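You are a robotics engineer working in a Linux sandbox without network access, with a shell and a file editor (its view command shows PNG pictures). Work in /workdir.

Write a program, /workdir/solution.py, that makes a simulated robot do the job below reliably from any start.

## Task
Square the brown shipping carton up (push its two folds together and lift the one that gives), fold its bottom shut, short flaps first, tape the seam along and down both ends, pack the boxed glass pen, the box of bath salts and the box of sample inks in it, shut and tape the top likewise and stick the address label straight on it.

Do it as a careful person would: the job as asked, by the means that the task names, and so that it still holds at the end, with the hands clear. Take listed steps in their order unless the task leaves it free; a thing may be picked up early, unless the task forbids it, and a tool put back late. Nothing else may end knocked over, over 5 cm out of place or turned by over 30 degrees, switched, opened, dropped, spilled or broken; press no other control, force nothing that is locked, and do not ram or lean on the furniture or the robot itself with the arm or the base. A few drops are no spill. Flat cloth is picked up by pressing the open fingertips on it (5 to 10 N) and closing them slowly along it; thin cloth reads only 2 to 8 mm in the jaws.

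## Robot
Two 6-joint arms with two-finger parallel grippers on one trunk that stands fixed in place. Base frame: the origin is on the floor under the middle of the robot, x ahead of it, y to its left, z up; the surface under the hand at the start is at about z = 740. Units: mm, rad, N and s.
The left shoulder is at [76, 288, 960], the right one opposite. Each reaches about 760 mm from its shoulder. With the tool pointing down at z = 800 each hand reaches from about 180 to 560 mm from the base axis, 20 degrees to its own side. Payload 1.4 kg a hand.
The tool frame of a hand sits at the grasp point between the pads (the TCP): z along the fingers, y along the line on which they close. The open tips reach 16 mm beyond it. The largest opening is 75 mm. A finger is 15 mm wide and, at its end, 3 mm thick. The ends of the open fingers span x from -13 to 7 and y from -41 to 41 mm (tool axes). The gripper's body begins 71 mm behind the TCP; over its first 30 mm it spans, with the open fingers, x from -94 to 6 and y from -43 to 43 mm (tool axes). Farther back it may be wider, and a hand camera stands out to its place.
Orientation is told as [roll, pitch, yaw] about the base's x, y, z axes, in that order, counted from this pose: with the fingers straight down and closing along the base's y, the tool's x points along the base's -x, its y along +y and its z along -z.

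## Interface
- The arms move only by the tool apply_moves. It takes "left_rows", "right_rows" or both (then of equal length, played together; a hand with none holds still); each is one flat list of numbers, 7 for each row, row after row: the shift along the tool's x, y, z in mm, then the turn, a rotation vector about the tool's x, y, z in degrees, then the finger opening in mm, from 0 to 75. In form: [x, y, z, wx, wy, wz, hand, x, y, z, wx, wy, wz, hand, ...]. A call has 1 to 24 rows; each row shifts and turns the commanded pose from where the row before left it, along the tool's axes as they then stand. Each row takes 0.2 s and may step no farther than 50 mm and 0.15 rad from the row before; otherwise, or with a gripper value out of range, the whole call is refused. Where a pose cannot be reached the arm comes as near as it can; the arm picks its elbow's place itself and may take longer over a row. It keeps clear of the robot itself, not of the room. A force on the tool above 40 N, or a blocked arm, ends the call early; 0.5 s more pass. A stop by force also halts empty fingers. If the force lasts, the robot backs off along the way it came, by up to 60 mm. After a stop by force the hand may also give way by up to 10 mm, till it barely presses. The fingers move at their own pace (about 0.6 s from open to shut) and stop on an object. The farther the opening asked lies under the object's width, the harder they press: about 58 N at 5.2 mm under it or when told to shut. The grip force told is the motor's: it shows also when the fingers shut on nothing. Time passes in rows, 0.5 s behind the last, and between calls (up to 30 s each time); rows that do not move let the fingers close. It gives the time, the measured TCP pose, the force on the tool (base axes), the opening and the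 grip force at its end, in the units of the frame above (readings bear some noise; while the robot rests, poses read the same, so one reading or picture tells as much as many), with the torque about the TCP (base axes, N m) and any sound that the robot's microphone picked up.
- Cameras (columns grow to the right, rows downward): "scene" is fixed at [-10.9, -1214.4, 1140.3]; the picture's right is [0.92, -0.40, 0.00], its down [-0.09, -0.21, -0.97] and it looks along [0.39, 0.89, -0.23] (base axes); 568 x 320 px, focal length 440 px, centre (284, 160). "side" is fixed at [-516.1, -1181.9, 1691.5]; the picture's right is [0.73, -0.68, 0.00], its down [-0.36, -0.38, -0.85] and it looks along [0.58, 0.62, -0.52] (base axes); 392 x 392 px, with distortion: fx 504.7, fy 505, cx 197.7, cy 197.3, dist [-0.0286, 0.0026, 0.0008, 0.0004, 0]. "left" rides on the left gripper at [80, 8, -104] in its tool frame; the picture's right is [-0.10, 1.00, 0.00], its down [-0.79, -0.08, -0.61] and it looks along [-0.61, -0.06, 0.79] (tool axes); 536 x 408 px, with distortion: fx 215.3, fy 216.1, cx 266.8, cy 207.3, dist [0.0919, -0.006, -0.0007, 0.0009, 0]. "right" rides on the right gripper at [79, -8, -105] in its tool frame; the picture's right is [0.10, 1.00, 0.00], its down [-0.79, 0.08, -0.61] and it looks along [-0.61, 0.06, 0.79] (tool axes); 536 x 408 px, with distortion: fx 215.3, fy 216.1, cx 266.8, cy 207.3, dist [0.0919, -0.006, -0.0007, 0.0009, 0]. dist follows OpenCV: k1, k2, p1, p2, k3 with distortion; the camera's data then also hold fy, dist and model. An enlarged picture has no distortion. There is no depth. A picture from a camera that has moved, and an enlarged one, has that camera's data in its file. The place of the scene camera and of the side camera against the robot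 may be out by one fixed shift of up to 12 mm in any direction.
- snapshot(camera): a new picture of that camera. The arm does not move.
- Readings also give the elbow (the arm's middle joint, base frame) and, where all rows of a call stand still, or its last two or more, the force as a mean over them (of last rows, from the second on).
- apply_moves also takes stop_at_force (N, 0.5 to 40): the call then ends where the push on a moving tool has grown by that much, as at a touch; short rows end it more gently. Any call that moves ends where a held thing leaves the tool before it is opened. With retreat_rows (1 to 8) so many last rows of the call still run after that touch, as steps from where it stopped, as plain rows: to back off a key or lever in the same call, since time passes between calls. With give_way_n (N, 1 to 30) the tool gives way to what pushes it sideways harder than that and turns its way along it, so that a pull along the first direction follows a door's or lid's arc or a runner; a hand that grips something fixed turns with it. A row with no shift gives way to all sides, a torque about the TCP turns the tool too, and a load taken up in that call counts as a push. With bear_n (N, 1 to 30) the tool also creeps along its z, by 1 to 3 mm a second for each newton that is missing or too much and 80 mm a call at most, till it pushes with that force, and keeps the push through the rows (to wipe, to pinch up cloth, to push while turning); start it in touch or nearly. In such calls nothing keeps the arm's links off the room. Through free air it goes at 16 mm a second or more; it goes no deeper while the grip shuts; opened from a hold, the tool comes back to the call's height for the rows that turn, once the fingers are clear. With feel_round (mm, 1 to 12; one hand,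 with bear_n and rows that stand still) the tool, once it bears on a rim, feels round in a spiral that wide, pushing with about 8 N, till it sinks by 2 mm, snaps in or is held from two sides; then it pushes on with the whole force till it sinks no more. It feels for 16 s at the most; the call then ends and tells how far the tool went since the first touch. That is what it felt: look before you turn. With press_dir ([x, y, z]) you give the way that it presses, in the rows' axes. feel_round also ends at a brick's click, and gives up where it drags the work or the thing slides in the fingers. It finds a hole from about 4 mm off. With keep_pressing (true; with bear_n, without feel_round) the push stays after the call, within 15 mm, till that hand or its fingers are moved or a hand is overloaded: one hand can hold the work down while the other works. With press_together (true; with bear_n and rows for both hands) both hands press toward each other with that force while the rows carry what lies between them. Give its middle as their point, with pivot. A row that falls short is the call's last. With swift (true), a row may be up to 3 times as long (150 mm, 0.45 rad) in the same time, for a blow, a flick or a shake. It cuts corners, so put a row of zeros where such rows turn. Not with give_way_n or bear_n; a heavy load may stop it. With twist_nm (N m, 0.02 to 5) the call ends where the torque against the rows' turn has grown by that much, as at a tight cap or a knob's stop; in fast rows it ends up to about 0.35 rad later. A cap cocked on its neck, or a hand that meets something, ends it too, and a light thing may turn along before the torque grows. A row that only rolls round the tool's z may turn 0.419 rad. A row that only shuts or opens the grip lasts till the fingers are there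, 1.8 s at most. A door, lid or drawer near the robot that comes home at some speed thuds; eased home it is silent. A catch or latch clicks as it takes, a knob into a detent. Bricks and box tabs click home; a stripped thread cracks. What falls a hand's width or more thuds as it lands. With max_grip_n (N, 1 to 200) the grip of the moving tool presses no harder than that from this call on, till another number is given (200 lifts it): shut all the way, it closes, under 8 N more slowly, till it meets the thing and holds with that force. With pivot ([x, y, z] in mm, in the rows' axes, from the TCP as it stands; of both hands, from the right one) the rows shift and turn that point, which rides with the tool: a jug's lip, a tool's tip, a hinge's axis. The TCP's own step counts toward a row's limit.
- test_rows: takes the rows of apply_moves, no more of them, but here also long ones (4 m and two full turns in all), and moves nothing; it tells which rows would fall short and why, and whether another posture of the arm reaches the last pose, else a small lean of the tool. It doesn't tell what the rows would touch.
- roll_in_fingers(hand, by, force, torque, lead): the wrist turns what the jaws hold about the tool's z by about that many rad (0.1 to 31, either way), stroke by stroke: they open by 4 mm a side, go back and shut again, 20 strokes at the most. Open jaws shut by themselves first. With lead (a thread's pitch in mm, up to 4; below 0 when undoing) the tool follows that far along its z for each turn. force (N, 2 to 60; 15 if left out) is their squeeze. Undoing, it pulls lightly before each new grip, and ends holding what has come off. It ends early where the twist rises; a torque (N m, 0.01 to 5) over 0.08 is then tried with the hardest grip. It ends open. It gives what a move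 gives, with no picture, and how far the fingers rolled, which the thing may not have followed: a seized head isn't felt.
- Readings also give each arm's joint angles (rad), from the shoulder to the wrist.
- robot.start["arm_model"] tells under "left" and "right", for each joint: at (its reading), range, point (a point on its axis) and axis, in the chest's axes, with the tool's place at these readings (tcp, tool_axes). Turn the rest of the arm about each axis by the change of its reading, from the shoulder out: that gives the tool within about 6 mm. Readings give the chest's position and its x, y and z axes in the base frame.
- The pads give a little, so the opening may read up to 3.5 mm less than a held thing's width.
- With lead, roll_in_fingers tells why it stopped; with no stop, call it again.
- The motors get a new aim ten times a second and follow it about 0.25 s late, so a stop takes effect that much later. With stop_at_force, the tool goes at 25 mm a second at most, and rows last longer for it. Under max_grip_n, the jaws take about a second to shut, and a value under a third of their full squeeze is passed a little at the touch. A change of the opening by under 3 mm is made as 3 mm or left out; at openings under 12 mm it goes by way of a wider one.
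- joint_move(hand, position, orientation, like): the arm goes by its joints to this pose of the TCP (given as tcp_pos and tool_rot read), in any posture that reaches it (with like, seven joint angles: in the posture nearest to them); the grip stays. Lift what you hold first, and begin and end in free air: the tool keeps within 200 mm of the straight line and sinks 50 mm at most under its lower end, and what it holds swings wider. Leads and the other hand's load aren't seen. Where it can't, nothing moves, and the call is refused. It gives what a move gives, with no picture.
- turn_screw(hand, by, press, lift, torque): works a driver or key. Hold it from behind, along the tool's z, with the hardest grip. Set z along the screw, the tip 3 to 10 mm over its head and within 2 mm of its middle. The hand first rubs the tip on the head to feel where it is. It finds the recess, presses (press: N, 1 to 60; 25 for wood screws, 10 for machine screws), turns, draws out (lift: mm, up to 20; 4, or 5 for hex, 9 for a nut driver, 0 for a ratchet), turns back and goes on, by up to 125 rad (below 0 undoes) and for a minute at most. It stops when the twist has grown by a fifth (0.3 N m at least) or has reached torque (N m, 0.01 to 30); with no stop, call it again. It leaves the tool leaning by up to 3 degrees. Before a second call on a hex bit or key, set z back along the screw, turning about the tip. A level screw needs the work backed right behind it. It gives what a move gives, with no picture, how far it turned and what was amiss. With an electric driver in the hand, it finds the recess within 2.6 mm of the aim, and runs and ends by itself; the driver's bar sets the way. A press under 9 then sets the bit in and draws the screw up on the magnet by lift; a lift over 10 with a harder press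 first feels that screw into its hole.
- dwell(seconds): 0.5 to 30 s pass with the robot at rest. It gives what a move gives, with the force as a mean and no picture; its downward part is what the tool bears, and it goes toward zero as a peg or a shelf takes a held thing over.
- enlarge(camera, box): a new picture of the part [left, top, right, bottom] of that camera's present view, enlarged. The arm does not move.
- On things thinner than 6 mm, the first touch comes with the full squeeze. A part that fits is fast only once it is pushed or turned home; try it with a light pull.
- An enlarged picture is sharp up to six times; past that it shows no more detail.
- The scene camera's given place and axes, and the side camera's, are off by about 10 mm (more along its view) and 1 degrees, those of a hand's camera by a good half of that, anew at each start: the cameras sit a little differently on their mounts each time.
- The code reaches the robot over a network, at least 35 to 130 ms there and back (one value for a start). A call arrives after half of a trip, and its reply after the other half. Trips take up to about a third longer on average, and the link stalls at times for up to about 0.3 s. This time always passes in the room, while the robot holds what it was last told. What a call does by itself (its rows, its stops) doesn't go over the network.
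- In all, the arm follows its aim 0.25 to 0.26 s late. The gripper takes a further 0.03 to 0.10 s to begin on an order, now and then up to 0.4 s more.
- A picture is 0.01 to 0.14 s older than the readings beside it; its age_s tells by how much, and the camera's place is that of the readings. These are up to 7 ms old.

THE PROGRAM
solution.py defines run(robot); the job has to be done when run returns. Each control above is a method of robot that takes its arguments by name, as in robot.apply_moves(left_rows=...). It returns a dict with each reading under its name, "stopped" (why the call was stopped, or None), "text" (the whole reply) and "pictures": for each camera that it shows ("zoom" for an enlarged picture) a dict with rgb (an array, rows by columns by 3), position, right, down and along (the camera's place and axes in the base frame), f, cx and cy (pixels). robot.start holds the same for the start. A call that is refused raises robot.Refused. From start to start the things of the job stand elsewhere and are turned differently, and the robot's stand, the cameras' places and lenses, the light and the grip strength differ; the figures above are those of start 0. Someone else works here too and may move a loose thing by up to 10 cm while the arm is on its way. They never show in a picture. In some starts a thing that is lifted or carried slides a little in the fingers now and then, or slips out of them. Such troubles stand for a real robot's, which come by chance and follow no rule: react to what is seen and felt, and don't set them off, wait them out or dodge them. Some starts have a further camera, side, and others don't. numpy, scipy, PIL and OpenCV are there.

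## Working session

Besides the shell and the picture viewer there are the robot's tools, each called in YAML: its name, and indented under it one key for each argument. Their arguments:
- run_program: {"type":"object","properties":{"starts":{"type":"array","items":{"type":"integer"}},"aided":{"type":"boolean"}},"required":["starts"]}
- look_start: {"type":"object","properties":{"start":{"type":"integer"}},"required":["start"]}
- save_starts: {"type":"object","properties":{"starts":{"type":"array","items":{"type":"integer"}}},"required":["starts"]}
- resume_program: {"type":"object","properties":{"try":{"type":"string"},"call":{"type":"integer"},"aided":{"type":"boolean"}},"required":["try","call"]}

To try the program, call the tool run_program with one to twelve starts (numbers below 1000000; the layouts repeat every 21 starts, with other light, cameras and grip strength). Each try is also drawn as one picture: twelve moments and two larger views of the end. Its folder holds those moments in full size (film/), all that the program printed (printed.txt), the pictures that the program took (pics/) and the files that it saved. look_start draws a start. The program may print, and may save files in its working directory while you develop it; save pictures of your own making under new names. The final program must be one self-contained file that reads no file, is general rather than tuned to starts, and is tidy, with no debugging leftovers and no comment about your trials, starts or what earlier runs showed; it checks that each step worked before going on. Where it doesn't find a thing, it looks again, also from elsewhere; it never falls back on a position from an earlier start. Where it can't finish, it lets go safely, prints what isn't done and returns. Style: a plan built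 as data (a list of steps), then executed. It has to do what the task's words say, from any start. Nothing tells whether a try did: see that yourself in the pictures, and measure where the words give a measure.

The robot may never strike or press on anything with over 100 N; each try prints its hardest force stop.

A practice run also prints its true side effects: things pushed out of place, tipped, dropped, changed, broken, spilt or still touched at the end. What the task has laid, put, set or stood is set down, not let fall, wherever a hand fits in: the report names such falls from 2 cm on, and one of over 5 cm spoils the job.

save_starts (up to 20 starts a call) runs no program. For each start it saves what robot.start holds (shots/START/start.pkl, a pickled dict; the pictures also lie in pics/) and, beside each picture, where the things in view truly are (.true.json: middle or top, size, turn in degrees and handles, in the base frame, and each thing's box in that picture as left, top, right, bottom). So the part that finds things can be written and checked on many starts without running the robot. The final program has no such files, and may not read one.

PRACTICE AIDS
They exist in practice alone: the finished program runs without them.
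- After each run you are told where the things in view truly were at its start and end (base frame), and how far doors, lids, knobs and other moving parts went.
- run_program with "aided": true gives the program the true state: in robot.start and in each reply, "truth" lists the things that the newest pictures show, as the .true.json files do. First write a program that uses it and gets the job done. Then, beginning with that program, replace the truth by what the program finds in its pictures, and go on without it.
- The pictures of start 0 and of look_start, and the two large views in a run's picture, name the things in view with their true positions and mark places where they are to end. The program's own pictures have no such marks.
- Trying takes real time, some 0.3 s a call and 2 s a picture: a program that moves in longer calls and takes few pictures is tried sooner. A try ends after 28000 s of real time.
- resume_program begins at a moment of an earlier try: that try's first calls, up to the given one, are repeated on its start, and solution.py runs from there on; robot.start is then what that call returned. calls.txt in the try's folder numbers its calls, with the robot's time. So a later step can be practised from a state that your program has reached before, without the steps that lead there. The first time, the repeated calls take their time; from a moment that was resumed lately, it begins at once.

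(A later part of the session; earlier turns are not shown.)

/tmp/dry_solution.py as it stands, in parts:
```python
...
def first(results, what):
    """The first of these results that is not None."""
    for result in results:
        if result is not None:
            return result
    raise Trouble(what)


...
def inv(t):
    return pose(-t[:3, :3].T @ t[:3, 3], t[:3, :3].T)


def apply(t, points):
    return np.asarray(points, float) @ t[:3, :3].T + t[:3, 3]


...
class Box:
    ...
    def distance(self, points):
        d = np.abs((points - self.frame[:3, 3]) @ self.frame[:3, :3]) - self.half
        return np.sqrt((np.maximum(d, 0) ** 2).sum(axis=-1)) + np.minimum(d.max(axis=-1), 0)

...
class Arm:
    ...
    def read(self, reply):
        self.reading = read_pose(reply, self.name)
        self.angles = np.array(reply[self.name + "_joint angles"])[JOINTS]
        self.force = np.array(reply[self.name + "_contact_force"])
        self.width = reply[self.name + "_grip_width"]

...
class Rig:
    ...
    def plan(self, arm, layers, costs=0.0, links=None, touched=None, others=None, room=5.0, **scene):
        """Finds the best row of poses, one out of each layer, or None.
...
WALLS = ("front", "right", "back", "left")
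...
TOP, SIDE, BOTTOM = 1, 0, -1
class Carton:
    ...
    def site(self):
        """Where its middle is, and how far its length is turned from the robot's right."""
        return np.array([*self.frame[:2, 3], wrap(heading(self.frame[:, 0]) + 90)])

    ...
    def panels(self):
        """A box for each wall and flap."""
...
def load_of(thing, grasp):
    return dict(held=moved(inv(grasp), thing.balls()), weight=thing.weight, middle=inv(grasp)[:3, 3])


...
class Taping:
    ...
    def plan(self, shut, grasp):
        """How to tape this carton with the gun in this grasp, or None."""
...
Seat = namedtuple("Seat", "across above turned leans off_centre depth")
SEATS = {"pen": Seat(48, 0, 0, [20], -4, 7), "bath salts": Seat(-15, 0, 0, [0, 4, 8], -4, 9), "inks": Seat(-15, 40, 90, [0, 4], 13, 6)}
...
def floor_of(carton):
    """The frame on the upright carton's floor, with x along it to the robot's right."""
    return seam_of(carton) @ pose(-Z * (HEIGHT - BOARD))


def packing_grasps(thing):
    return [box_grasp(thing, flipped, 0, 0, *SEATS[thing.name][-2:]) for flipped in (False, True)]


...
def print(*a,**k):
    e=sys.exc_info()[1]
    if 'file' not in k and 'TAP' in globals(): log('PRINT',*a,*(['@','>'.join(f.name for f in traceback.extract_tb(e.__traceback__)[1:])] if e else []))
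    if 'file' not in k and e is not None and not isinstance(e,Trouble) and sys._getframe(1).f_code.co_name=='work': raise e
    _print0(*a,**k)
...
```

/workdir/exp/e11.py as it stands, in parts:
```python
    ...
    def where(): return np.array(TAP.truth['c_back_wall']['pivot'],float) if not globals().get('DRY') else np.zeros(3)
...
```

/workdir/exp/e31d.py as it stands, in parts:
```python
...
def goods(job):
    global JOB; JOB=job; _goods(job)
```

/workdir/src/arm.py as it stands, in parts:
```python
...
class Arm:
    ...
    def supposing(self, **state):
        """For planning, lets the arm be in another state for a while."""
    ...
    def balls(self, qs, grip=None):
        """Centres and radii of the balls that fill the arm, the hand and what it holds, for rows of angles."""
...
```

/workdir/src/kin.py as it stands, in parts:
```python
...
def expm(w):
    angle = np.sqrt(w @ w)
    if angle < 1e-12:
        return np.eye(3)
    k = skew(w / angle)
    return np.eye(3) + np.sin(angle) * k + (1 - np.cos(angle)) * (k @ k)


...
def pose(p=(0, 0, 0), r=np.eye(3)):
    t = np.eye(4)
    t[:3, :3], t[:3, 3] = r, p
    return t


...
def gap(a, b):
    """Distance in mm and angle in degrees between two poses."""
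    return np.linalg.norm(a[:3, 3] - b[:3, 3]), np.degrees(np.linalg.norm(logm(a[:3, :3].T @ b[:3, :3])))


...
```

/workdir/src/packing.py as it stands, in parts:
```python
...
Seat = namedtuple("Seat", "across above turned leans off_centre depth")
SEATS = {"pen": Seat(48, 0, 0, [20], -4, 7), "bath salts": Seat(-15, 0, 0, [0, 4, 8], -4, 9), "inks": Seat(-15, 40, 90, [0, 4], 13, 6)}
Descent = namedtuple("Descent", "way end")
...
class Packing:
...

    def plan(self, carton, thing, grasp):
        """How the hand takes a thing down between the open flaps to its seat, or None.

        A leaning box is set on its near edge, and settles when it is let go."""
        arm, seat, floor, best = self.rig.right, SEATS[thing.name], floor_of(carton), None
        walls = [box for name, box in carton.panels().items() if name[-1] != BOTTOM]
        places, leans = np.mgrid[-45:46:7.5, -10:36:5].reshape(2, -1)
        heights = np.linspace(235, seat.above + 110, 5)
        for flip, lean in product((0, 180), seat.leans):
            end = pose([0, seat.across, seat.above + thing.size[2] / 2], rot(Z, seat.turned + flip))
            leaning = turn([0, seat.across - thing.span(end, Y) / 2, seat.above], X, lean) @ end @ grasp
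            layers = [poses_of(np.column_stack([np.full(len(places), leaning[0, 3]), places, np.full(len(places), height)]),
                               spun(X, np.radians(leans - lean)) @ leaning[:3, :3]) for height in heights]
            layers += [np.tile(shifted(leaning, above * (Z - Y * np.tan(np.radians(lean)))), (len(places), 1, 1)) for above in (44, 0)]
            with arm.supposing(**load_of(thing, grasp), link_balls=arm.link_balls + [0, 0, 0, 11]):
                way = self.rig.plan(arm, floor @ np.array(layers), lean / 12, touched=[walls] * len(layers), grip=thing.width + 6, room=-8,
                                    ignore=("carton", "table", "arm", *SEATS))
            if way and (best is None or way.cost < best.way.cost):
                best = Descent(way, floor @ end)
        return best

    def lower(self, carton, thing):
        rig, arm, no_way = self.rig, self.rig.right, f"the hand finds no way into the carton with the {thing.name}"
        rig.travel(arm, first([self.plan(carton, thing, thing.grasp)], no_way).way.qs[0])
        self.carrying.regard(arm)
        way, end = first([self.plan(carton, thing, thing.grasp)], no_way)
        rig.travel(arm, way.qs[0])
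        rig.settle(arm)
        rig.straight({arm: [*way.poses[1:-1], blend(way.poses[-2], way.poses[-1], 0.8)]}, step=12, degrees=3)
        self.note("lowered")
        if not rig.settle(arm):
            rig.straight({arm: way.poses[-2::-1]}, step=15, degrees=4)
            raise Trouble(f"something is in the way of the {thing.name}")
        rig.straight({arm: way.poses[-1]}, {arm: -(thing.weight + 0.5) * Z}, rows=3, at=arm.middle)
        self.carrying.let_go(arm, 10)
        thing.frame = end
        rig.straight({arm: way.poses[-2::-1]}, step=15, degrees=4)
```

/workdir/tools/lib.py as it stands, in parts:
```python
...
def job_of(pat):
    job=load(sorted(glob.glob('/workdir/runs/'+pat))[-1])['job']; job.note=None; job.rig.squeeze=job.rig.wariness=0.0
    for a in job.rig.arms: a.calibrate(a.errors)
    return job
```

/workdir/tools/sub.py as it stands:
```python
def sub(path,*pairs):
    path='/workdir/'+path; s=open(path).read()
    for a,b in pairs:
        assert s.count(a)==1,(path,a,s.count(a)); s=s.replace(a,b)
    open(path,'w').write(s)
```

```bash
cd /workdir && cat src/rig.py
```

```text
# ----------------------------------------------------------------------------------------------------------------------
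# Moving and looking
# ----------------------------------------------------------------------------------------------------------------------

TRUNK = [Box(pose(), [-200, -420, 740], [164, 420, 885]), Box(pose(), [-120, -55, 800], [0, 55, 1800])]
PARKED = {"left": np.array([0.12, -0.3, 1.95, 1.15, 1.57, 0]), "right": np.array([-0.4, -0.2, 1.9, 1.2, 1.57, 0])}
JOINT_WEIGHTS = np.array([1.0, 1, 0.8, 0.5, 0.4, 0.25])
FADING = 0.025                                                    # the turn of a joint, in rad, after which its correction is stale
Way = namedtuple("Way", "poses qs picks cost")


def joint_line(a, b, step=0.04):
    return np.linspace(a, b, 2 + int(np.abs(b - a).max() / step))[1:]


def between(ours, theirs):
    """For rows of two sets of balls, how near they come to each other."""
    (a, a_radii), (b, b_radii) = ours, theirs
    squares = (a ** 2).sum(-1)[:, :, None] + (b ** 2).sum(-1)[:, None] - 2 * a @ b.transpose(0, 2, 1)
    return (np.sqrt(np.maximum(squares, 0)) - a_radii[:, None] - b_radii).min(axis=(1, 2))


class Rig:
    """Both arms, their cameras and the things that they must keep clear of."""

    def __init__(self, robot):
        self.robot = robot
        self.left, self.right = self.arms = [Arm(name, robot.start) for name in HANDS]
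        self.obstacles, self.heard = {}, ""
        self.squeeze = 0.0                                        # mm by which plans may cut into their safety margins
        self.wariness = 0.0                                       # mm that the robot's guard has wanted between the arms beyond them
        self.random = np.random.default_rng(0)

    def other(self, arm):
        return self.right if arm is self.left else self.left

    def besides(self, *names):
        """The boxes of all obstacles but these."""
        return [box for name, boxes in self.obstacles.items() if name not in names for box in boxes]

    @contextmanager
    def without(self, *names, **instead):
        """For planning, lets these obstacles be gone for a while, and others be there instead."""
        obstacles, self.obstacles = self.obstacles, {name: boxes for name, boxes in self.obstacles.items() if name not in names} | instead
        try:
            yield
        finally:
            self.obstacles = obstacles

    def call(self, name, **arguments):
        try:
            reply = getattr(self.robot, name)(**arguments)
        except self.robot.Refused as refusal:
            raise Trouble(f"the robot refused {name}: {refusal}") from refusal
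        self.heard += " ".join(re.findall(r"heard:.*", reply["text"]))
        if "left_tcp_pos" in reply:
            for arm in self.arms:
                arm.read(reply)
        return reply

    def look(self, arm, at=None, span=None):
        """A picture of the hand's camera, or one enlarged to so many mm around a point."""
        if at is None:
            picture = Picture(self.call("snapshot", camera=arm.name)["pictures"][arm.name])
        else:
            seen = apply(inv(arm.tool @ arm.camera), at)
            (u, v), half = arm.lens.project(seen)[0], np.clip(arm.lens.focal[0] * span / 2 / seen[2], 34, 200)
            u, v = np.clip(u, 1.3 * half, arm.lens.width - 1.3 * half), np.clip(v, half, arm.lens.height - half)
            box = [int(k) for k in (u - 1.3 * half, v - half, u + 1.3 * half, v + half)]
            picture = Picture(self.call("enlarge", camera=arm.name, box=box)["pictures"]["zoom"])
        return self.placed(arm, picture)

    def watch(self, arm, points, distances, elevations=(35, 80), bearings=(-180, 180)):
        """A picture of these points, from a free posture that shows them well.

        Distances, elevations and bearings are the ranges in which the camera may be, from the points' middle."""
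        middle, other = np.mean(points, axis=0), self.other(arm)
        far, up, about, roll, above = self.random.uniform(*np.transpose([distances, elevations, bearings, (-180, 180), (5, 28)]), (3000, 5)).T
        eyes = middle + far[:, None] * (spun(Z, np.radians(about)) @ spun(Y, -np.radians(up)))[..., 0]
        tools = arm.aimed(eyes, middle, roll, above)
        qs, slack = arm.chain.inverse(tools)
        qs, cameras = qs[slack > 0.05], tools[slack > 0.05] @ arm.camera
        seen = (points - cameras[:, None, :3, 3]) @ cameras[:, :3, :3]
        lens = arm.lens
        lens.hidden = arm.own_mask(lens)
        shown = lens.clear(lens.project(seen.reshape(-1, 3))).reshape(seen.shape[:2]) & (seen[..., 2] > 15)
        centres, radii = other.balls(other.goal)
        balls = (centres - cameras[:, None, :3, 3]) @ cameras[:, :3, :3]
        shown &= ((balls ** 2).sum(axis=2)[:, None] - np.maximum(unit(seen) @ balls.swapaxes(1, 2), 0) ** 2 > radii ** 2).all(axis=2)
        costs = np.linalg.norm((qs - arm.goal) * JOINT_WEIGHTS, axis=1) - 10 * shown.mean(axis=1) + far[slack > 0.05] / 300
        qs = qs[np.argsort(costs)[:150]]
        for q in qs[self.clearance(arm, qs) > 25][:3] if len(qs) else ():
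            try:
                self.travel(arm, q)
                return self.look(arm)
            except Trouble:
                continue
        return self.look(arm)

    def placed(self, arm, picture):
        picture.arm, picture.bent, picture.tool = arm, arm.bent, arm.tool
        picture.frame, other = picture.tool @ arm.camera, self.other(arm)
        ours, theirs = (np.column_stack([centres[0], radii]) for centres, radii in (arm.balls(arm.q), other.balls(other.q)))
        picture.cover(arm.own_mask(picture), np.vstack([ours[:9], theirs]))
        grey = picture.find_grey()
        picture.grey = arm.grey = arm.grey if grey is None else grey
        return picture

    def play(self, paths, pushes=None, **options):
        """Moves arms through rows of joint angles, together. Tells whether they went all the way."""
        count, pushes = max(len(path) for path in paths.values()), pushes or {}
        rows, states = {arm: [] for arm in paths}, {arm: [(arm.sent, arm.goal, arm.push)] for arm in paths}
        for k in range(count):
            aims = {}
            for arm, path in paths.items():
                q = path[min(k, len(path) - 1)]
                arm.way = np.where(np.abs(q - arm.goal) > 1e-3, np.sign(q - arm.goal), arm.way)
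                arm.lead = arm.lead * np.exp(-np.abs(q - arm.goal) / FADING)
                if arm in pushes:
                    arm.push = pushes[arm][min(k, len(pushes[arm]) - 1)]
                arm.goal, aims[arm] = q, arm.aim(q)
            parts = 1 + int(max(max(np.divide(gap(arm.sent, aims[arm]), (49, 8.4))) for arm in paths))
            for arm in paths:
                start = arm.sent
                for part in range(parts):
                    aim = blend(start, aims[arm], (part + 1) / parts)
                    step, arm.sent = inv(arm.sent) @ aim, aim
                    rows[arm].append([*step[:3, 3], *np.degrees(logm(step[:3, :3])), arm.grip])
                    states[arm].append((arm.sent, arm.goal, arm.push))
        for done in range(0, len(next(iter(rows.values()))), 24):
            batch = {arm.name + "_rows": np.ravel(rows[arm][done:done + 24]).tolist() for arm in paths}
            reply = self.call("apply_moves", **batch, **options)
            cut_short = reply["stopped"] or "out of reach" in reply["text"]
            if cut_short:
                self.take_stock(reply, {arm: states[arm][done:] for arm in paths})
            if any(arm.has_lost_load() for arm in paths):
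                raise Trouble("a hand has lost what it held")
            if cut_short:
                return False
        return True

    def take_stock(self, reply, states):
        """Works out what the arms are commanded to after a call that has ended early. The states are those between its rows."""
        shortfalls = re.findall(r"(left|right) hand out of reach\D*(\d+).*?short by ([\d.]+) mm and ([\d.]+) rad", reply["text"])
        self.wariness += 6 * ("other arm" in reply["text"])
        for arm in states:
            arm.resume()
            arm.adrift = True
            for hand, row, distance, angle in () if reply["stopped"] else sorted(shortfalls, key=lambda fall: fall[0] == arm.name)[-1:]:
                (before, _, _), (after, _, _) = states[arm][int(row) - 1:int(row) + 1]
                missing = np.dot([float(distance), np.degrees(float(angle))], [1, 5]) / (np.dot(gap(before, after), [1, 5]) + 1e-6)
                arm.sent = blend(after, before, min(missing, 1) * (hand == arm.name))

    def align(self, arm):
        """In free air, commands the arm's pose outright, so that the steps of further rows start from a known one."""
        angles = Rotation.from_matrix(arm.sent[:3, :3] @ DOWN.T).as_euler("xyz")
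        with suppress(Trouble):
            self.call("joint_move", hand=arm.name, position=arm.sent[:3, 3].tolist(), orientation=angles.tolist(), like=np.insert(arm.angles, 2, 0).tolist())
            arm.adrift = False

    def settle(self, *arms, within=2.0, at=TIP, rounds=3):
        """Corrects the aims until the tools have come to where they are wanted. Tells whether nothing is in their way."""
        for _ in range(rounds):
            before = {arm: (arm.lag(at), arm.lead) for arm in arms
                      if max(np.linalg.norm(arm.lag(at)), gap(arm.tool, arm.target)[1] / 0.7) > within}
            if not before:
                break
            for arm in before:
                error = arm.goal - arm.q
                error[np.abs(error) < 2e-3] = 0
                arm.lead = np.clip(arm.lead + np.where(error * arm.way < 0, 0.5, 0.8) * error, -0.35, 0.35)
                arm.way = np.where(error != 0, np.sign(error), arm.way)
            self.play({arm: [arm.goal] for arm in before})
            if any(lag @ lag > 25 and arm.lag(at) @ lag > 0.75 * lag @ lag for arm, (lag, _) in before.items()):
                for arm, (_, lead) in before.items():
                    arm.lead = lead
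                return False
        return True

    def fingers(self, openings, **options):
        """Opens or shuts fingers, and waits till they are at rest."""
        for arm, opening in openings.items():
            arm.grip = float(opening)
        for _ in range(3):
            before = {arm: arm.width for arm in openings}
            self.play({arm: [arm.goal] * 3 for arm in openings}, **options)
            if all(min(abs(arm.width - arm.grip), 4 * abs(arm.width - before[arm])) < 3 for arm in openings):
                break

    def straight(self, goals, thrusts=None, step=25.0, degrees=6.0, rows=1, at=TIP, **options):
        """Moves tools together along straight lines, each to a pose or through a list of poses.

        Thrusts are the forces with which the point "at" of a tool shall push when it gets to these poses."""
        point = {arm: pose(at[arm] if isinstance(at, dict) else at) for arm in goals}
        keys = {arm: np.array([arm.target, *np.reshape(poses, (-1, 4, 4))]) @ point[arm] for arm, poses in goals.items()}
        count = len(next(iter(keys.values()))) - 1
        marks = [k + (part + 1) / parts for k in range(count)
                 for parts in [max(rows, *(len(line(poses[k:k + 2], step, degrees)) for poses in keys.values()))]
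                 for part in range(parts)]
        paths, pushes = {}, {}
        for arm, poses in keys.items():
            legs = [int(np.ceil(mark)) - 1 for mark in marks]
            paths[arm] = arm.follow([blend(poses[k], poses[k + 1], mark - k) for k, mark in zip(legs, marks)] @ inv(point[arm]))
            if paths[arm] is None:
                raise Trouble(f"the {arm.name} arm cannot follow its way")
            forces = np.vstack([arm.thrust, np.broadcast_to((thrusts or {}).get(arm, np.zeros(3)), (count, 3))])
            pushes[arm] = [arm.bend_for(q, forces[k] + (mark - k) * (forces[k + 1] - forces[k]), point[arm][:3, 3])
                           for q, k, mark in zip(paths[arm], legs, marks)]
            arm.thrust = forces[-1]
        if not self.play(paths, pushes, **options):
            raise Trouble("a move has been stopped short")

    def clearance(self, arm, qs, ignore=(), grip=None, other=None, touched=(), thrust=None):
        """For rows of joint angles, how near the arm and its load come to anything.

        The other arm counts where it stands, or at the given angles; ignore names obstacles, "table" or "arm".
        The touched boxes count as well, but not for the fingertips, which push with the given thrust."""
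        centres, radii = arm.balls(qs, grip)
        room = np.full(len(centres), 200.0)
        if "table" not in ignore:
            room = np.minimum(room, (centres[..., 2] - radii - TABLE).min(axis=1))
        for box in TRUNK:
            room = np.minimum(room, (box.distance(centres[:, 4:]) - radii[4:]).min(axis=1))
        if room.min() < 30:
            hand, sizes = arm.commanded_balls(qs, grip)
            room = np.minimum(room, (TRUNK[0].distance(hand[:, len(arm.link_of):]) - sizes[len(arm.link_of):]).min(axis=1) - 3)
        shoulder = np.linalg.norm(centres[:, 15:, None] - centres[:, None, :4], axis=-1) - radii[15:, None] - radii[:4]
        room = np.minimum(room, shoulder.min(axis=(1, 2)) - 10)
        for box in self.besides(*ignore):
            room = np.minimum(room, (box.distance(centres) - radii).min(axis=1))
        for box in touched:
            apart = box.distance(centres[:, :-8]) - radii[:-8]
            room = np.minimum(room, (apart + np.where(radii[:-8] < 8.5, 8, 0)).min(axis=1))
        if "arm" not in ignore:
            partner = self.other(arm)
            room = np.minimum(room, between((centres, radii), partner.balls(partner.goal if other is None else other)) - 8)
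            theirs = partner.commanded_balls((partner.goal if other is None else other) + partner.push)
            for aims in [qs] if thrust is None else [qs, qs + arm.bend_for(qs, thrust)]:
                room = np.minimum(room, between(arm.commanded_balls(aims, grip), theirs) - self.wariness)
        return room

    def plan(self, arm, layers, costs=0.0, links=None, touched=None, others=None, room=5.0, **scene):
        """Finds the best row of poses, one out of each layer, or None.

        Links tell which choice may follow which (True: only the same one); else any that differs little may. For each
        layer, touched gives boxes that only the fingertips may come near, and others the other arm's angles."""
        layers = np.asarray(layers)
        qs, slack = (a.reshape(layers.shape[:2] + a.shape[1:]) for a in arm.chain.inverse(layers))
        price = np.where(slack > 0, costs + 60 * np.maximum(0.3 - slack, 0) ** 2, np.inf)
        alive, totals, parents = [], None, []
        for k in range(len(layers)):
            here = np.flatnonzero(np.isfinite(price[k]))
            if k and len(here):
                allowed = here[:, None] == alive[-1] if links is True else np.ones((len(here), len(totals)), bool)
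                to, of = np.nonzero(allowed if np.ndim(links) < 2 else links[np.ix_(here, alive[-1])])
                steps, ways = np.abs(qs[k, here[to]] - qs[k - 1, alive[-1][of]]), np.full(allowed.shape, np.inf)
                ways[to, of] = np.where(steps.max(axis=1) < 0.9, totals[of] + 6 * (steps ** 2).sum(axis=1), np.inf)
                here, ways = (a[np.isfinite(ways).any(axis=1)] for a in (here, ways))
            if not len(here):
                return None
            free = self.clearance(arm, qs[k, here], other=None if others is None else others[k],
                                  touched=touched[k] if touched else (), **scene)
            good = free >= room - self.squeeze
            if not good.any():
                return None
            totals = price[k, here[good]] + 0.01 * np.maximum(25 - free[good], 0) ** 2
            if k:
                totals += ways[good].min(axis=1)
                parents.append(ways[good].argmin(axis=1))
            alive.append(here[good])
        picks = [np.argmin(totals)]
        for parent in parents[::-1]:
            picks.insert(0, parent[picks[0]])
        picks = [options[pick] for options, pick in zip(alive, picks)]
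        rows = np.arange(len(layers))
        return Way(layers[rows, picks], qs[rows, picks], picks, totals.min())

    def choose(self, arm, ways, costs=0.0, **options):
        """The best of several rows of poses, or None."""
        return self.plan(arm, np.swapaxes(ways, 0, 1), np.divide(costs, len(ways[0])), True, **options)

    def plan_both(self, wishes):
        """Ways for both arms that keep clear of each other, or None. The wishes are the arguments of plan."""
        best = None
        for leader, follower in (self.arms, self.arms[::-1]):
            one = self.plan(leader, **{**wishes[leader], "ignore": (*wishes[leader].get("ignore", ()), "arm")})
            if one is None:
                return None
            with leader.supposing(grip=wishes[leader]["grip"]):
                two = self.plan(follower, **wishes[follower], others=one.qs)
            if two is not None and (best is None or one.cost + two.cost < sum(way.cost for way in best.values())):
                best = {leader: one, follower: two}
        return best

    def route(self, arm, goal, ignore=(), margin=22.0):
        """A way through free air from where the arm stands to these joint angles, or None."""
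        start = arm.goal
        ends = np.array([start, goal])
        near_ends = np.minimum(self.clearance(arm, ends, ignore) - 2, margin)
        weight = JOINT_WEIGHTS

        def free(a, b):
            qs = joint_line(a, b)
            away = np.abs((qs[:, None] - ends) * weight).sum(axis=2)
            return (self.clearance(arm, qs, ignore) >= np.minimum(margin, (near_ends + 40 * away).min(axis=1))).all()

        def grow(tree, towards, reach):
            nodes, parents = tree
            k = np.argmin((((np.array(nodes) - towards) * weight) ** 2).sum(axis=1))
            distance = np.linalg.norm((towards - nodes[k]) * weight)
            new = nodes[k] + (towards - nodes[k]) * min(1, reach / max(distance, 1e-9))
            if not free(nodes[k], new):
                return None
            nodes.append(new)
            parents.append(k)
            return new

        def branch(tree):
            k, nodes = len(tree[0]) - 1, []
            while k >= 0:
                nodes.append(tree[0][k])
                k = tree[1][k]
            return nodes

        way = [start, goal] if free(start, goal) else None
        trees = [([start], [-1]), ([goal], [-1])]
        for n in range(1500):
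            if way:
                break
            towards = start + (goal - start) * self.random.random() + self.random.normal(0, 0.25 + n / 1200, 6) / np.sqrt(weight)
            new = grow(trees[n % 2], np.clip(towards, arm.chain.low, arm.chain.high), self.random.uniform(0.08, 0.5))
            if new is not None and grow(trees[1 - n % 2], new, 9) is not None:
                way = branch(trees[0])[::-1] + branch(trees[1])[1:]
        if not way:
            return None
        if len(way) > 2:
            way = [start] + [q for a, b in zip(way, way[1:]) for q in joint_line(a, b, 0.2)]
            for _ in range(40):
                i, j = np.sort(self.random.integers(0, len(way), 2))
                if j > i + 1 and free(way[i], way[j]):
                    way = way[:i + 1] + list(joint_line(way[i], way[j], 0.2)) + way[j + 1:]
        return np.array([q for a, b in zip(way, way[1:]) for q in joint_line(a, b, 0.02)])

    def travel(self, arm, goal, ignore=(), pace=1.0):
        """Takes the arm through free air to a pose or to joint angles."""
        if np.ndim(goal) == 2:
            (goal,), (slack,) = arm.chain.inverse(goal)
            if slack < -0.03:
                raise Trouble(f"a pose is out of the {arm.name} arm's reach")
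        for _ in range(3):
            way = self.route(arm, goal, ignore)
            if way is None:
                break
            tools = arm.chain.motions(np.vstack([arm.goal, way]))[:, 5] @ arm.chain.tool
            lengths = [max(np.divide(gap(a, b), (38, 6.8))) for a, b in zip(tools, tools[1:])]
            lengths = np.maximum(lengths, np.abs(np.diff(np.vstack([arm.goal, way]), axis=0)).max(axis=1) / 0.16) / pace
            marks = np.r_[0, np.cumsum(lengths)]
            stops = np.linspace(0, marks[-1], 2 + int(marks[-1]))[1:]
            rows = np.column_stack([np.interp(stops, marks, column) for column in np.vstack([arm.goal, way]).T])
            arm.relax()
            if self.play({arm: rows}):
                if arm.adrift:
                    self.align(arm)
                return
            self.withdraw(arm)
        raise Trouble(f"the {arm.name} arm finds no free way")

    def park(self, arm):
        """Takes an arm out of the way."""
        if np.abs(arm.goal - PARKED[arm.name]).max() > 0.1:
            arm.adrift = True
            self.travel(arm, PARKED[arm.name])

    def gather(self, goals):
        """Takes the arms to their joint angles, first the one that the other leaves more room for."""
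        def room(arm):
            return between(arm.balls(joint_line(arm.goal, goals[arm])), self.other(arm).balls(self.other(arm).goal)).min()
        order = sorted(goals, key=room, reverse=True)
        if len(order) > 1 and room(order[0]) < 35:
            self.park(order[1])
        for arm in order:
            self.travel(arm, goals[arm])

    def withdraw(self, arm):
        """Ends all pushing, and backs the hand off from what it may touch."""
        arm.goal = arm.q
        arm.relax()
        self.play({arm: [arm.goal] * 2})
        if self.clearance(arm, arm.goal)[0] < 20:
            back = -arm.target[:3, 2]
            ways = [line([arm.target, shifted(arm.target, 45 * unit(way))], 15) for way in (back, back + Z, Z, back + 0.3 * Z + arm.side * Y)]
            ways = [qs for qs in map(arm.follow, ways) if qs is not None]
            if ways:
                self.play({arm: max(ways, key=lambda qs: self.clearance(arm, qs).sum())})
```

```bash
cd /workdir && cat tools/lib.py; ls runs/084_start32/; cat src/things.py
```

```text
import pickle,sys,glob,json,os
for _f in open('/workdir/src/ORDER').read().split(): exec(compile(open('/workdir/src/'+_f).read(),_f,'exec'))
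exec(open('/workdir/dev/harness.py').read())
class FakeRobot:
    class Refused(Exception): pass
    def __init__(s,n): s.start=pickle.load(open(f'/workdir/shots/{n}/start.pkl','rb'))
def truth_of(n):
    return {SHORT(t['name']):t for f in glob.glob(f'/workdir/shots/{n}/pics/*.true.json') for t in json.load(open(f))['things']}
def carton_of(t):
    if 'c' in t: return flat(*t['c']['centre'][:2],t['c']['yaw'])
    w=t.get('c_back_wall') or t['c_right_wall']; yaw=heading(-np.array(w['axis']))-90
    T=flat(*w['pivot'][:2],yaw); return T@pose([-265 if 'c_back_wall' in t else -115,0,0])
_J=Job; exec(open('/workdir/exp/common.py').read()); Job=_J
def job_of(pat):
    job=load(sorted(glob.glob('/workdir/runs/'+pat))[-1])['job']; job.note=None; job.rig.squeeze=job.rig.wariness=0.0
    for a in job.rig.arms: a.calibrate(a.errors)
    return job
calls.txt
cases
ck_0059_s3.pkl
ck_0059_s4.pkl
ck_0082_s5.pkl
ck_0110_s6.pkl
ck_0131_s7.pkl
ck_0150_s8.pkl
ck_0172_s9.pkl
ck_0187_s10.pkl
ck_0231_s11.pkl
ck_0312_s12.pkl
ck_0594_s13.pkl
ck_0645_s14.pkl
ck_0776_s15.pkl
ck_0838_s16.pkl
ck_0886_s17.pkl
ck_0936_s18.pkl
ck_1019_s19.pkl
ck_1181_s20.pkl
ck_1258_s21.pkl
ck_1258_s22.pkl
ck_1285_s23.pkl
ck_1287_s24.pkl
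film
film.png
joints.pkl
log.txt
looks
pics
printed.txt
solution.py
trace.txt
# ----------------------------------------------------------------------------------------------------------------------
# Loose things
# ----------------------------------------------------------------------------------------------------------------------


class Thing:
    """A loose thing. Its frame lies in its middle, with x along it and z up as it lies on the table.

    Its grasp is the pose of the tool that holds it, in its frame."""

    yaws = np.arange(0, 180, 15)

    def __init__(self, name, colour, parts, weight, width, squeeze):
        self.name, self.colour, self.parts = name, colour, np.array(parts, float)
        self.weight, self.width, self.squeeze = weight, width, squeeze
        self.size = self.parts[:, 1].max(axis=0) - self.parts[:, 0].min(axis=0)
        self.frame = self.grasp = self.seen_grasp = self.home = None

    def boxes(self, frame):
        return [Box(frame, low, high) for low, high in self.parts]

    def marks(self, frame):
        """The parts that have its colour."""
        return self.boxes(frame)

    def shades(self, frame):
        """Other parts of it, which may hide those."""
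        return []

    def balls(self):
        return np.vstack([box.balls(24) for box in self.boxes(np.eye(4))])

    def span(self, frames, way):
        """For frames of it, how far it stretches along a direction."""
        return np.abs(way @ frames[..., :3, :3]) @ self.size

    def lying(self, x, y, yaw):
        return flat(x, y, yaw, TABLE - self.parts[:, 0, 2].min())


def boxed(name, colour, size, weight):
    return Thing(name, colour, [[np.multiply(size, -0.5), np.multiply(size, 0.5)]], weight, size[1], 15)


class Gun(Thing):
    """The tape gun as it lies on its side: x points to its nose, y to its roll."""

    yaws = np.arange(0, 360, 15)

    def __init__(self):
        parts = [[[-153, -29, -16], [-15, -5, 16]], [[-12, -42, -29], [90, 58, 29]], [[90, -60, -29], [152, -18, 29]]]
        super().__init__("tape gun", "red", parts, 5.6, 22, 200)

    def marks(self, frame):
        return disc(frame @ pose([38, 9, 0]), 36.2, 25, 26, 8) + [Box(frame, [-153, -28, -15.7], [-22, -7, 15.7])]

    def shades(self, frame):
        return disc(frame @ pose([38, 9, 0]), 54, -26, 23, 4)

    def balls(self):
        roll = [[39 + 33 * np.cos(a), 8 + 33 * np.sin(a), z, 22] for a in np.arange(8) * np.pi / 4 for z in (-10, 10)]
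        nose = [[x, y, z, 15] for x, y in ((140, -48), (115, -28), (130, -25)) for z in (-16, 16)]
        return np.array(roll + nose + [[x, -17, 0, 17] for x in range(-138, -10, 20)], float)


def disc(frame, radius, low, high, count):
    """Boxes that together make a round slab."""
    half = radius * np.tan(np.pi / 2 / count)
    return [Box(nudged(frame, [0, 0, 180 * k / count]), [-radius, -half, low], [radius, half, high]) for k in range(count)]


class Label(Thing):
    """The label on its feeder, with x pointing away from the end that juts out."""

    yaws = np.arange(-48, 49, 12)

    def __init__(self):
        super().__init__("label", "white", [[[-35, -60, -75], [85, 60, 0]], [[-58, -39, -3], [0, 39, 1]]], 0, 0, 200)

    def marks(self, frame):
        return [Box(frame, [-57, -38, -0.2], [57, 38, 0.2])]


def gun_grasp(toward_nose, lean, roll=0.0):
    """A grasp of the gun's handle from above, with the hand's camera toward its nose or away from it."""
    if toward_nose:
        return pose([-34, -17, -8], rot(Y, lean) @ axes(-Z, X))
    return pose([-50 - 0.7 * abs(lean - 30), -17, -7 + abs(roll) / 8], rot(X, -roll) @ rot(Y, -lean) @ DOWN)


def box_grasp(thing, flipped=False, lean=0.0, roll=0.0, off_centre=0.0, depth=15.0):
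    """A grasp across a box from above, with the hand's camera toward its x or, flipped, away from it."""
    turned, height = rot(Z, 180 * flipped), max(thing.size[2] - depth, 22 + 0.5 * abs(roll))
    return pose(turned @ [off_centre, 0, height - thing.size[2] / 2], turned @ rot(X, roll) @ rot(Y, lean) @ axes(-Z, X))
```

```bash
cd /workdir && cat > /tmp/pk.py <<'EOF'
exec(open('/workdir/tools/lib.py').read())
import time
for run in ('084_start32','082_start2','084_start13','084_start16'):
    job=job_of(run+'/ck_*s15*'); c=job.hands.carton; th=job.goods['pen']
    g=packing_grasps(th)[0]; rng=np.random.default_rng(0)
    print(run,c.site.round(1),[c.flaps[w,1] for w in WALLS], 'actual',gap(th.grasp,g),gap(th.grasp,packing_grasps(th)[1]))
    t=time.process_time(); r=[]
    for k in range(20):
        gg=g@pose(rng.normal(0,1.5,3),expm(np.radians(rng.normal(0,0.7,3))))
        d=job.packing.plan(c,th,gg); r.append(d is not None)
    print(np.mean(r),time.process_time()-t)
    for dz in (-3,-2,-1,0,1,2,3,4):
        print(dz,job.packing.plan(c,th,g@pose([0,0,dz])) is not None,end='; ')
    print()
    for dy in (-3,-2,-1,0,1,2,3,4):
        print(dy,job.packing.plan(c,th,g@pose([0,dy,0])) is not None,end='; ')
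    print()
EOF
grep -n "^def \|^class " src/kin.py; python3 /tmp/pk.py
```

```text
23:class Trouble(Exception):
27:def first(results, what):
35:def unit(v):
40:def skew(w):
44:def expm(w):
52:def logm(r):
60:def rot(axis, degrees):
64:def spun(axis, angles):
70:def angle_about(axis, a, b):
75:def pose(p=(0, 0, 0), r=np.eye(3)):
81:def poses_of(places, turns):
88:def inv(t):
92:def apply(t, points):
96:def axes(z, x):
103:def twist(v):
108:def turn(point, axis, degrees):
114:def shifted(t, by):
118:def flat(x, y, yaw, z=TABLE):
122:def nudged(frame, x):
127:def heading(v):
131:def wrap(degrees, period=360):
135:def blend(a, b, s):
139:def gap(a, b):
144:def line(poses, step=25.0, degrees=6.0):
154:class Box:
187:def moved(t, balls):
191:class Chain:
084_start32 [ 448.4 -171.9    8.4] [np.float64(5.452568081966323), np.float64(2.1540480242032687), np.float64(0.5355822460177231), np.float64(-2.726253930430848)] actual (np.float64(9.757248902067703), np.float64(179.82610875409898)) (np.float64(5.791271867679603), np.float64(0.4784390517111515))
0.75 3.5128072340000003
-3 True; -2 True; -1 True; 0 True; 1 False; 2 False; 3 False; 4 False; 
-3 True; -2 True; -1 False; 0 True; 1 True; 2 True; 3 True; 4 True; 
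082_start2 [ 417.5 -193.8    3.4] [np.float64(5.079106413806566), np.float64(0.5045927360867839), np.float64(-1.5823022705272223), np.float64(1.277271682769737)] actual (np.float64(2.2398341313898262), np.float64(0.7508842267848456)) (np.float64(7.528436571417512), np.float64(179.7033941973681))
0.85 3.830469655
-3 True; -2 True; -1 True; 0 True; 1 True; 2 False; 3 False; 4 False; 
-3 True; -2 True; -1 True; 0 True; 1 True; 2 True; 3 True; 4 True; 
084_start13 [ 442.1 -168.4    8.9] [np.float64(1.616302067691416), np.float64(0.935601674407609), np.float64(2.0245769815578614), np.float64(0.5681539169739693)] actual (np.float64(1.462295429948176), np.float64(0.3959784049591143)) (np.float64(7.015681722061062), np.float64(179.81698271771603))
1.0 3.5886764630000005
-3 True; -2 True; -1 True; 0 True; 1 True; 2 True; 3 True; 4 True; 
-3 True; -2 True; -1 True; 0 True; 1 True; 2 True; 3 True; 4 True; 
084_start16 [ 451.  -164.1    3.4] [np.float64(3.130467462889844), np.float64(0.8277760456095691), np.float64(0.754201557729942), np.float64(2.257948082174508)] actual (np.float64(1.571268155536051), np.float64(0.5185472227786019)) (np.float64(6.737593439073044), np.float64(179.672213189528))
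1.0 3.697054526999999
-3 True; -2 True; -1 True; 0 True; 1 True; 2 True; 3 True; 4 True; 
-3 True; -2 True; -1 True; 0 True; 1 True; 2 True; 3 True; 4 True; 
```

```bash
cd /workdir && cat > /tmp/pk.py <<'EOF'
exec(open('/workdir/tools/lib.py').read())
for run in ('084_start32','082_start2'):
    job=job_of(run+'/ck_*s15*'); c=job.hands.carton; th=job.goods['pen']; rig=job.rig; arm=rig.right
    g=packing_grasps(th)[0]@pose([0,0,3])
    rig.squeeze=8
    d=job.packing.plan(c,th,g)
    P=c.panels()
    with arm.supposing(**load_of(th,g), link_balls=arm.link_balls + [0, 0, 0, 11]):
        cs,rs=arm.balls(d.way.qs,th.width+6)
        for k in range(len(cs)):
            best=min(((box.distance(cs[k,:-8])-rs[:-8]+np.where(rs[:-8]<8.5,8,0)).min(),str(n),int((box.distance(cs[k,:-8])-rs[:-8]+np.where(rs[:-8]<8.5,8,0)).argmin())) for n,box in P.items() if n[-1]!=BOTTOM)
            T=inv(floor_of(c))@d.way.poses[k]
            print(k,np.round(best[0],1),best[1:],rs[best[2]],apply(inv(d.way.poses[k]),cs[k,best[2]]).round(),apply(inv(floor_of(c)),cs[k,best[2]]).round(),T[:3,3].round(),len(arm.link_of))
EOF
python3 /tmp/pk.py; sed -n 1,110p src/arm.py
```

```text
0 35.9 ("('front', 1)", 21) 18.974999999999998 [88.  5.  7.] [ 84.  37. 227.] [ -4.  37. 235.] 15
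1 15.4 ("('right', 1)", 21) 18.974999999999998 [88.  5.  7.] [ 84.  28. 195.] [ -4.  30. 204.] 15
2 11.3 ("('right', 1)", 21) 18.974999999999998 [88.  5.  7.] [ 84.  28. 164.] [ -4.  30. 172.] 15
3 12.5 ("('right', 1)", 21) 18.974999999999998 [88.  5.  7.] [ 84.  28. 133.] [ -4.  30. 141.] 15
4 11.7 ("('left', 1)", 22) 18.974999999999998 [-79.  -6.   7.] [-83.  22. 106.] [ -4.  15. 110.] 15
5 9.4 ("('back', 1)", 14) 53.0 [ -44.   -0. -166.] [-48. -34. 229.] [-4. 23. 73.] 15
6 -10.2 ("('front', 1)", 13) 51.0 [ -60.  -56. -166.] [-64.  34. 205.] [-4. 39. 29.] 15
0 37.5 ("('right', 1)", 21) 18.974999999999998 [88.  5.  6.] [ 84.  29. 227.] [ -4.  30. 235.] 15
1 15.7 ("('right', 1)", 21) 18.974999999999998 [88.  5.  6.] [ 84.  13. 195.] [ -4.  15. 204.] 15
2 11.1 ("('right', 1)", 28) 18.974999999999998 [88. -6.  6.] [ 84.  15. 169.] [ -4.   8. 172.] 15
3 11.4 ("('right', 1)", 28) 18.974999999999998 [88. -6.  6.] [ 84.  15. 137.] [ -4.   8. 141.] 15
4 11.3 ("('right', 1)", 28) 18.974999999999998 [88. -6.  6.] [ 84.  22. 106.] [ -4.  15. 110.] 15
5 11.0 ('right', 28) 18.974999999999998 [88. -6.  6.] [84. 30. 69.] [-4. 23. 73.] 15
6 -9.2 ("('front', 1)", 13) 51.0 [ -64.  -54. -166.] [-68.  33. 204.] [-4. 39. 29.] 15
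# ----------------------------------------------------------------------------------------------------------------------
# The arms
# ----------------------------------------------------------------------------------------------------------------------

HANDS = ("left", "right")
JOINTS = [0, 1, 3, 4, 5, 6]
STIFFNESS = np.array([80.0, 80, 80, 10, 10, 10])                  # N m per rad
FRICTION = np.radians([0.28, 0.12, 0.5, 0.35, 0.45, 0.44])        # how far a moving joint trails its aim
BINDING = np.radians([0, 0.072, 0, 0.14, 0.2, 0])                 # and how much farther for each N m that it bears
PLAY = np.radians([0.11, 0.045, 0.05, 0.04, 0.03, 0.07])          # how far a link trails its motor
SAG = np.radians([0, 0.045, 0, 0.3, 0.3, 0.3])                    # how far a link bends beyond its motor for each N m
LINK_MASSES = np.array([1.4, 1.0, 0.45, 0.4, 0.9])
DRIFT = np.array([[4.3, 0, -0.75], [0, -2.0, 0], [0, 0.45, 0]])   # mm by which the tool shifts per degree of the wrist's offsets
ERROR_SPREAD = np.r_[0.5, 0.5, 0.5, 3, 3, 3, 3, 3, 4, 0.3, 0.3, 0.7, 0.7, 0.7, 0.3, 0.3, 0.3]   # joints, base, camera mount
FINGER = np.array([[-37.7, 0, -30], [-25.4, 0, -10], [-12.3, 0, 8], [-4, 0, 16], [6.2, 0.9, 16], [6.6, 2.7, 8],
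                   [6, 6.7, -12], [6.6, 11, -24], [6.6, 16.1, -36], [5.9, 22, -48]])
FINGER_BASES = (np.array([[6.1, 22.6, -56], [6, 24.2, -70], [-25, 24.4, -70]]),
                np.array([[7.9, 22.8, -56], [6.4, 24, -62], [-25, 24, -62]]))
FINGER_BALLS = np.array([[3, 1.5, 12, 4], [-3, 1.5, 12, 4], [1, 2.5, 3, 5], [-10, 2.5, 3, 5], [0, 4, -10, 6],
                         [-18, 4, -10, 6], [-2, 7, -26, 8], [-26, 6, -26, 8], [-6, 11, -42, 12], [-36, 10, -44, 12],
                         [-6, 12, -60, 12], [-32, 12, -60, 12], [-58, 12, -60, 12], [-82, 12, -62, 12]])
PALM_BALLS = np.array([[x, y, -86, 18] for x in (-78, -44, -10) for y in (-27, 0, 27)]
                      + [[-44, 0, -120, 36], [5, 0, -123, 9], [28, 0, -119, 9], [52, 0, -115, 9], [84, 0, -110, 22]])
TIP = np.array([1.0, 0, 16])
TIP_CORNERS = np.vstack([FINGER[2:6], FINGER[4:6] * [1, -1, 1]]) - TIP


def read_pose(reply, name):
    return pose(reply[name + "_tcp_pos"], Rotation.from_euler("xyz", reply[name + "_tool_rot"]).as_matrix() @ DOWN)


class Arm:
    """One arm. Its angles are those of its links; the motors read them with the errors found by calibration."""

    def __init__(self, name, start):
        self.name, self.side = name, 1 if name == "left" else -1
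        model, chest = start["arm_model"][name], pose(start["chest position"], np.array(start["chest axes"]).T)
        tool = np.array(model["tool_axes"])
        low, high = np.array(model["range"])[JOINTS].T
        self.motors = Chain(np.array(model["at"])[JOINTS], apply(chest, np.array(model["point"])[JOINTS]),
                            np.array([chest[:3, :3] @ unit(model["axis"][j]) for j in JOINTS]),
                            chest @ pose(model["tcp"], axes(tool[2], tool[0])), low, high)
        self.mount = pose([79.2, 7.7 * self.side, -104.5], axes([-0.61, -0.06 * self.side, 0.79], [-0.1 * self.side, 1, 0]))
        self.lens, self.grey = Picture(start["pictures"][name]), np.array([128.0, 126, 116])
        self.grip, self.mounted = 75.0, False
        self.adrift = False                                       # whether the robot's commanded pose may differ from the one sent
        self.unload()
        self.way = np.zeros(6)
        self.errors = np.zeros(len(ERROR_SPREAD))
        self.read(start)
        self.calibrate(self.errors)
        self.resume()

    def read(self, reply):
        self.reading = read_pose(reply, self.name)
        self.angles = np.array(reply[self.name + "_joint angles"])[JOINTS]
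        self.force = np.array(reply[self.name + "_contact_force"])
        self.width = reply[self.name + "_grip_width"]

    def unload(self):
        """The hand holds nothing. A load has balls that fill it, a weight and a middle, in the tool's frame."""
        self.held, self.weight, self.middle = np.zeros((0, 4)), 0.0, np.zeros(3)

    def has_lost_load(self):
        return self.weight > 0 and self.width < 10

    @contextmanager
    def supposing(self, **state):
        """For planning, lets the arm be in another state for a while."""
        before = {name: getattr(self, name) for name in state}
        vars(self).update(state)
        try:
            yield
        finally:
            vars(self).update(before)

    def resume(self):
        """Takes the place where the arm stands as its aim."""
        self.sent, self.goal, self.way = self.reading, self.q, np.zeros(6)
        self.relax()

    def relax(self):
        """Drops the pushes and the corrections that its aim holds."""
        self.lead, self.push, self.thrust = np.zeros(6), np.zeros(6), np.zeros(3)

    def base(self, errors):
        foot = pose(self.motors.points[0])
        return foot @ twist(np.r_[errors[6:11], 0]) @ inv(foot)

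    def calibrate(self, errors):
        if hasattr(self, "goal"):
            self.goal = self.links(self.goal - self.offset(self.goal, self.errors), errors)
        self.errors, m, base = errors, self.motors, self.base(errors)
        offset, margin = np.radians(errors[:6]), np.array([0.1, 0.1, 0.08, 0.05, 0.05, 0.06])
        self.chain = Chain(m.q0, apply(base, m.points), m.spins @ base[:3, :3].T, base @ m.tool,
                           np.maximum(m.low + np.maximum(offset, 0) + margin, [-9, -9, 0.5, -9, -9, -9]), m.high + np.minimum(offset, 0) - margin)
        self.camera = self.mount @ twist(errors[11:])
        p = self.chain.points
        crook = p[2] + 60 * unit(unit(p[2] - p[1]) + np.cross(unit(p[3] - p[2]), self.chain.spins[2]))
        links = [(1, p[1] + s * (p[2] - p[1]), 42) for s in (0, 0.25, 0.5, 0.75, 1)]
        links += [(2, crook + s * (p[3] - crook), 38) for s in np.linspace(0, 1, 6)]
        wrist = p[5] + self.chain.spins[5] * np.dot(p[4] - p[5], self.chain.spins[5])
        links += [(3, p[3], 42), (3, (p[3] + p[4]) / 2, 38), (3, wrist + 58 * unit(p[4] - wrist), 40), (4, wrist, 42)]
        self.link_of = np.array([j for j, _, _ in links])
        self.link_balls = np.array([[*centre, radius] for _, centre, radius in links])

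    def drift(self, errors):
        return errors[3:6] @ DRIFT * [1, self.side, 1]

    def offset(self, q, errors):
```

```bash
cd /workdir && cat > /tmp/pk.py <<'EOF'
exec(open('/workdir/tools/lib.py').read())
SEATS['pen']=Seat(48,0,0,[20,23,26],-4,7)
for run in ('084_start32','082_start2','084_start22','082_start8','082_start1'):
  job=job_of(run+'/ck_*s15*'); c=job.hands.carton
  for name,th in job.goods.items():
    g=packing_grasps(th)[0]; rng=np.random.default_rng(0); r=[]; L=[]
    for k in range(20):
        gg=g@pose(rng.normal(0,2.5,3),expm(np.radians(rng.normal(0,1,3))))
        d=job.packing.plan(c,th,gg); r.append(d is not None)
        if d: T=inv(floor_of(c))@d.way.poses[-1]; L.append(round(np.degrees(np.arccos(-T[2,2]))))
    print(run,name,np.mean(r),L)
EOF
python3 /tmp/pk.py
```

```text
084_start32 pen 1.0 [23, 21, 19, 21, 21, 21, 22, 23, 22, 21, 23, 22, 21, 19, 21, 19, 21, 21, 20, 24]
084_start32 bath salts 0.6 [4, 5, 3, 3, 5, 6, 4, 5, 5, 5, 4, 5]
084_start32 inks 1.0 [5, 5, 5, 5, 5, 4, 5, 3, 4, 5, 4, 5, 5, 4, 5, 4, 4, 5, 4, 3]
082_start2 pen 1.0 [20, 19, 21, 21, 21, 21, 22, 23, 21, 21, 23, 22, 21, 19, 21, 19, 21, 21, 20, 24]
082_start2 bath salts 0.85 [4, 5, 3, 5, 3, 5, 6, 4, 5, 5, 5, 6, 5, 5, 3, 4, 5]
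082_start2 inks 1.0 [5, 5, 5, 5, 5, 4, 5, 3, 4, 5, 4, 5, 5, 4, 5, 4, 4, 5, 4, 3]
084_start22 pen 1.0 [20, 19, 21, 21, 19, 21, 22, 20, 19, 21, 20, 21, 22, 19, 21, 19, 19, 22, 20, 21]
084_start22 bath salts 0.95 [4, 3, 3, 2, 3, 3, 3, 4, 3, 4, 2, 3, 5, 3, 5, 3, 3, 4, 3]
084_start22 inks 1.0 [5, 1, 5, 2, 1, 4, 5, 3, 1, 5, 4, 2, 1, 4, 5, 4, 4, 5, 4, 3]
082_start8 pen 1.0 [20, 21, 21, 21, 21, 21, 22, 20, 21, 21, 20, 22, 21, 19, 21, 19, 19, 22, 20, 21]
082_start8 bath salts 1.0 [4, 3, 3, 3, 3, 3, 3, 4, 5, 4, 4, 2, 3, 5, 3, 5, 3, 3, 4, 5]
082_start8 inks 1.0 [5, 1, 5, 2, 1, 4, 5, 3, 1, 5, 4, 2, 1, 4, 5, 4, 4, 5, 4, 3]
082_start1 pen 1.0 [20, 19, 21, 21, 19, 21, 22, 20, 19, 21, 20, 18, 22, 19, 21, 19, 19, 22, 20, 21]
082_start1 bath salts 1.0 [4, 3, 3, 2, 3, 3, 6, 4, 3, 4, 4, 2, 3, 5, 3, 5, 3, 3, 4, 5]
082_start1 inks 1.0 [5, 1, 5, 5, 1, 4, 5, 3, 1, 5, 4, 2, 1, 4, 5, 4, 4, 5, 4, 3]
```

```bash
cd /workdir && python3 - <<'EOF'
exec(open('/workdir/tools/sub.py').read())
sub('src/packing.py',
('SEATS = {"pen": Seat(48, 0, 0, [20], -4, 7), "bath salts": Seat(-15, 0, 0, [0, 4, 8], -4, 9), "inks": Seat(-15, 40, 90, [0, 4], 13, 6)}',
 'SEATS = {"pen": Seat(48, 0, 0, [20, 23], -4, 7), "bath salts": Seat(-15, 0, 0, [2, 4, 6], -4, 9), "inks": Seat(-15, 40, 90, [0, 4], 13, 6)}'),
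('''    def plan(self, carton, thing, grasp):
        """How the hand takes a thing down between the open flaps to its seat, or None.

        A leaning box is set on its near edge, and settles when it is let go."""''',
'''    def plan(self, carton, thing, grasp, give=8):
        """How the hand takes a thing down between the open flaps to its seat, or None. The flaps may give by so many mm.

        A leaning box is set on its near edge, and settles when it is let go."""'''),
('room=-8,','room=-give,'),
('''first([self.plan(carton, thing, thing.grasp)], no_way).way''','''first([self.plan(carton, thing, thing.grasp, 14)], no_way).way'''),
('''way, end = first([self.plan(carton, thing, thing.grasp)], no_way)''','''way, end = first([self.plan(carton, thing, thing.grasp, 14)], no_way)'''))
EOF
sed -i 's/^SEATS.*//; s/job.packing.plan(c,th,gg)/job.packing.plan(c,th,gg,14)/' /tmp/pk.py; python3 /tmp/pk.py; grep -n "PRINT" runs/084_start22/log.txt; 
```

```text
084_start32 pen 1.0 [20, 21, 19, 21, 21, 21, 22, 20, 21, 21, 23, 22, 21, 19, 21, 19, 21, 21, 20, 21]
084_start32 bath salts 1.0 [4, 5, 3, 3, 3, 5, 4, 4, 5, 3, 4, 4, 3, 5, 3, 5, 3, 5, 2, 5]
084_start32 inks 1.0 [5, 5, 5, 5, 5, 4, 5, 3, 4, 5, 4, 5, 5, 4, 5, 4, 4, 5, 4, 3]
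082_start2 pen 1.0 [20, 19, 21, 21, 21, 21, 22, 20, 19, 21, 23, 22, 21, 19, 21, 19, 21, 21, 20, 21]
082_start2 bath salts 1.0 [4, 5, 3, 3, 3, 5, 4, 4, 5, 3, 4, 4, 5, 5, 3, 5, 3, 3, 2, 5]
082_start2 inks 1.0 [5, 5, 5, 5, 5, 4, 5, 3, 4, 5, 4, 5, 5, 4, 5, 4, 4, 5, 4, 3]
084_start22 pen 1.0 [20, 19, 21, 21, 19, 21, 22, 20, 19, 21, 20, 18, 22, 19, 21, 19, 19, 22, 20, 21]
084_start22 bath salts 1.0 [2, 1, 3, 3, 1, 3, 4, 2, 1, 3, 2, 2, 3, 5, 3, 1, 3, 3, 2, 3]
084_start22 inks 1.0 [5, 1, 5, 2, 1, 4, 5, 3, 1, 5, 4, 2, 1, 4, 5, 4, 4, 5, 4, 3]
082_start8 pen 1.0 [20, 21, 21, 21, 21, 21, 22, 20, 21, 21, 20, 22, 21, 19, 21, 19, 19, 22, 20, 21]
082_start8 bath salts 1.0 [2, 3, 3, 3, 3, 3, 4, 2, 3, 3, 4, 4, 3, 5, 3, 3, 3, 3, 2, 3]
082_start8 inks 1.0 [5, 1, 5, 2, 1, 4, 5, 3, 1, 5, 4, 2, 1, 4, 5, 4, 4, 5, 4, 3]
082_start1 pen 1.0 [20, 19, 21, 21, 19, 21, 22, 20, 19, 21, 20, 18, 22, 19, 21, 19, 19, 22, 20, 21]
082_start1 bath salts 1.0 [2, 1, 1, 3, 1, 3, 4, 2, 1, 3, 2, 2, 3, 5, 3, 1, 3, 3, 4, 3]
082_start1 inks 1.0 [5, 1, 5, 5, 1, 4, 5, 3, 1, 5, 4, 2, 1, 4, 5, 4, 4, 5, 4, 3]
262:583 992s PRINT pack the inks: a move has been stopped short @ pack>move_goods>move>take>straight
263:585 994s PRINT pack the inks: a hand has lost what it held @ recover>withdraw>play
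501:1049 1660s PRINT Done.
```

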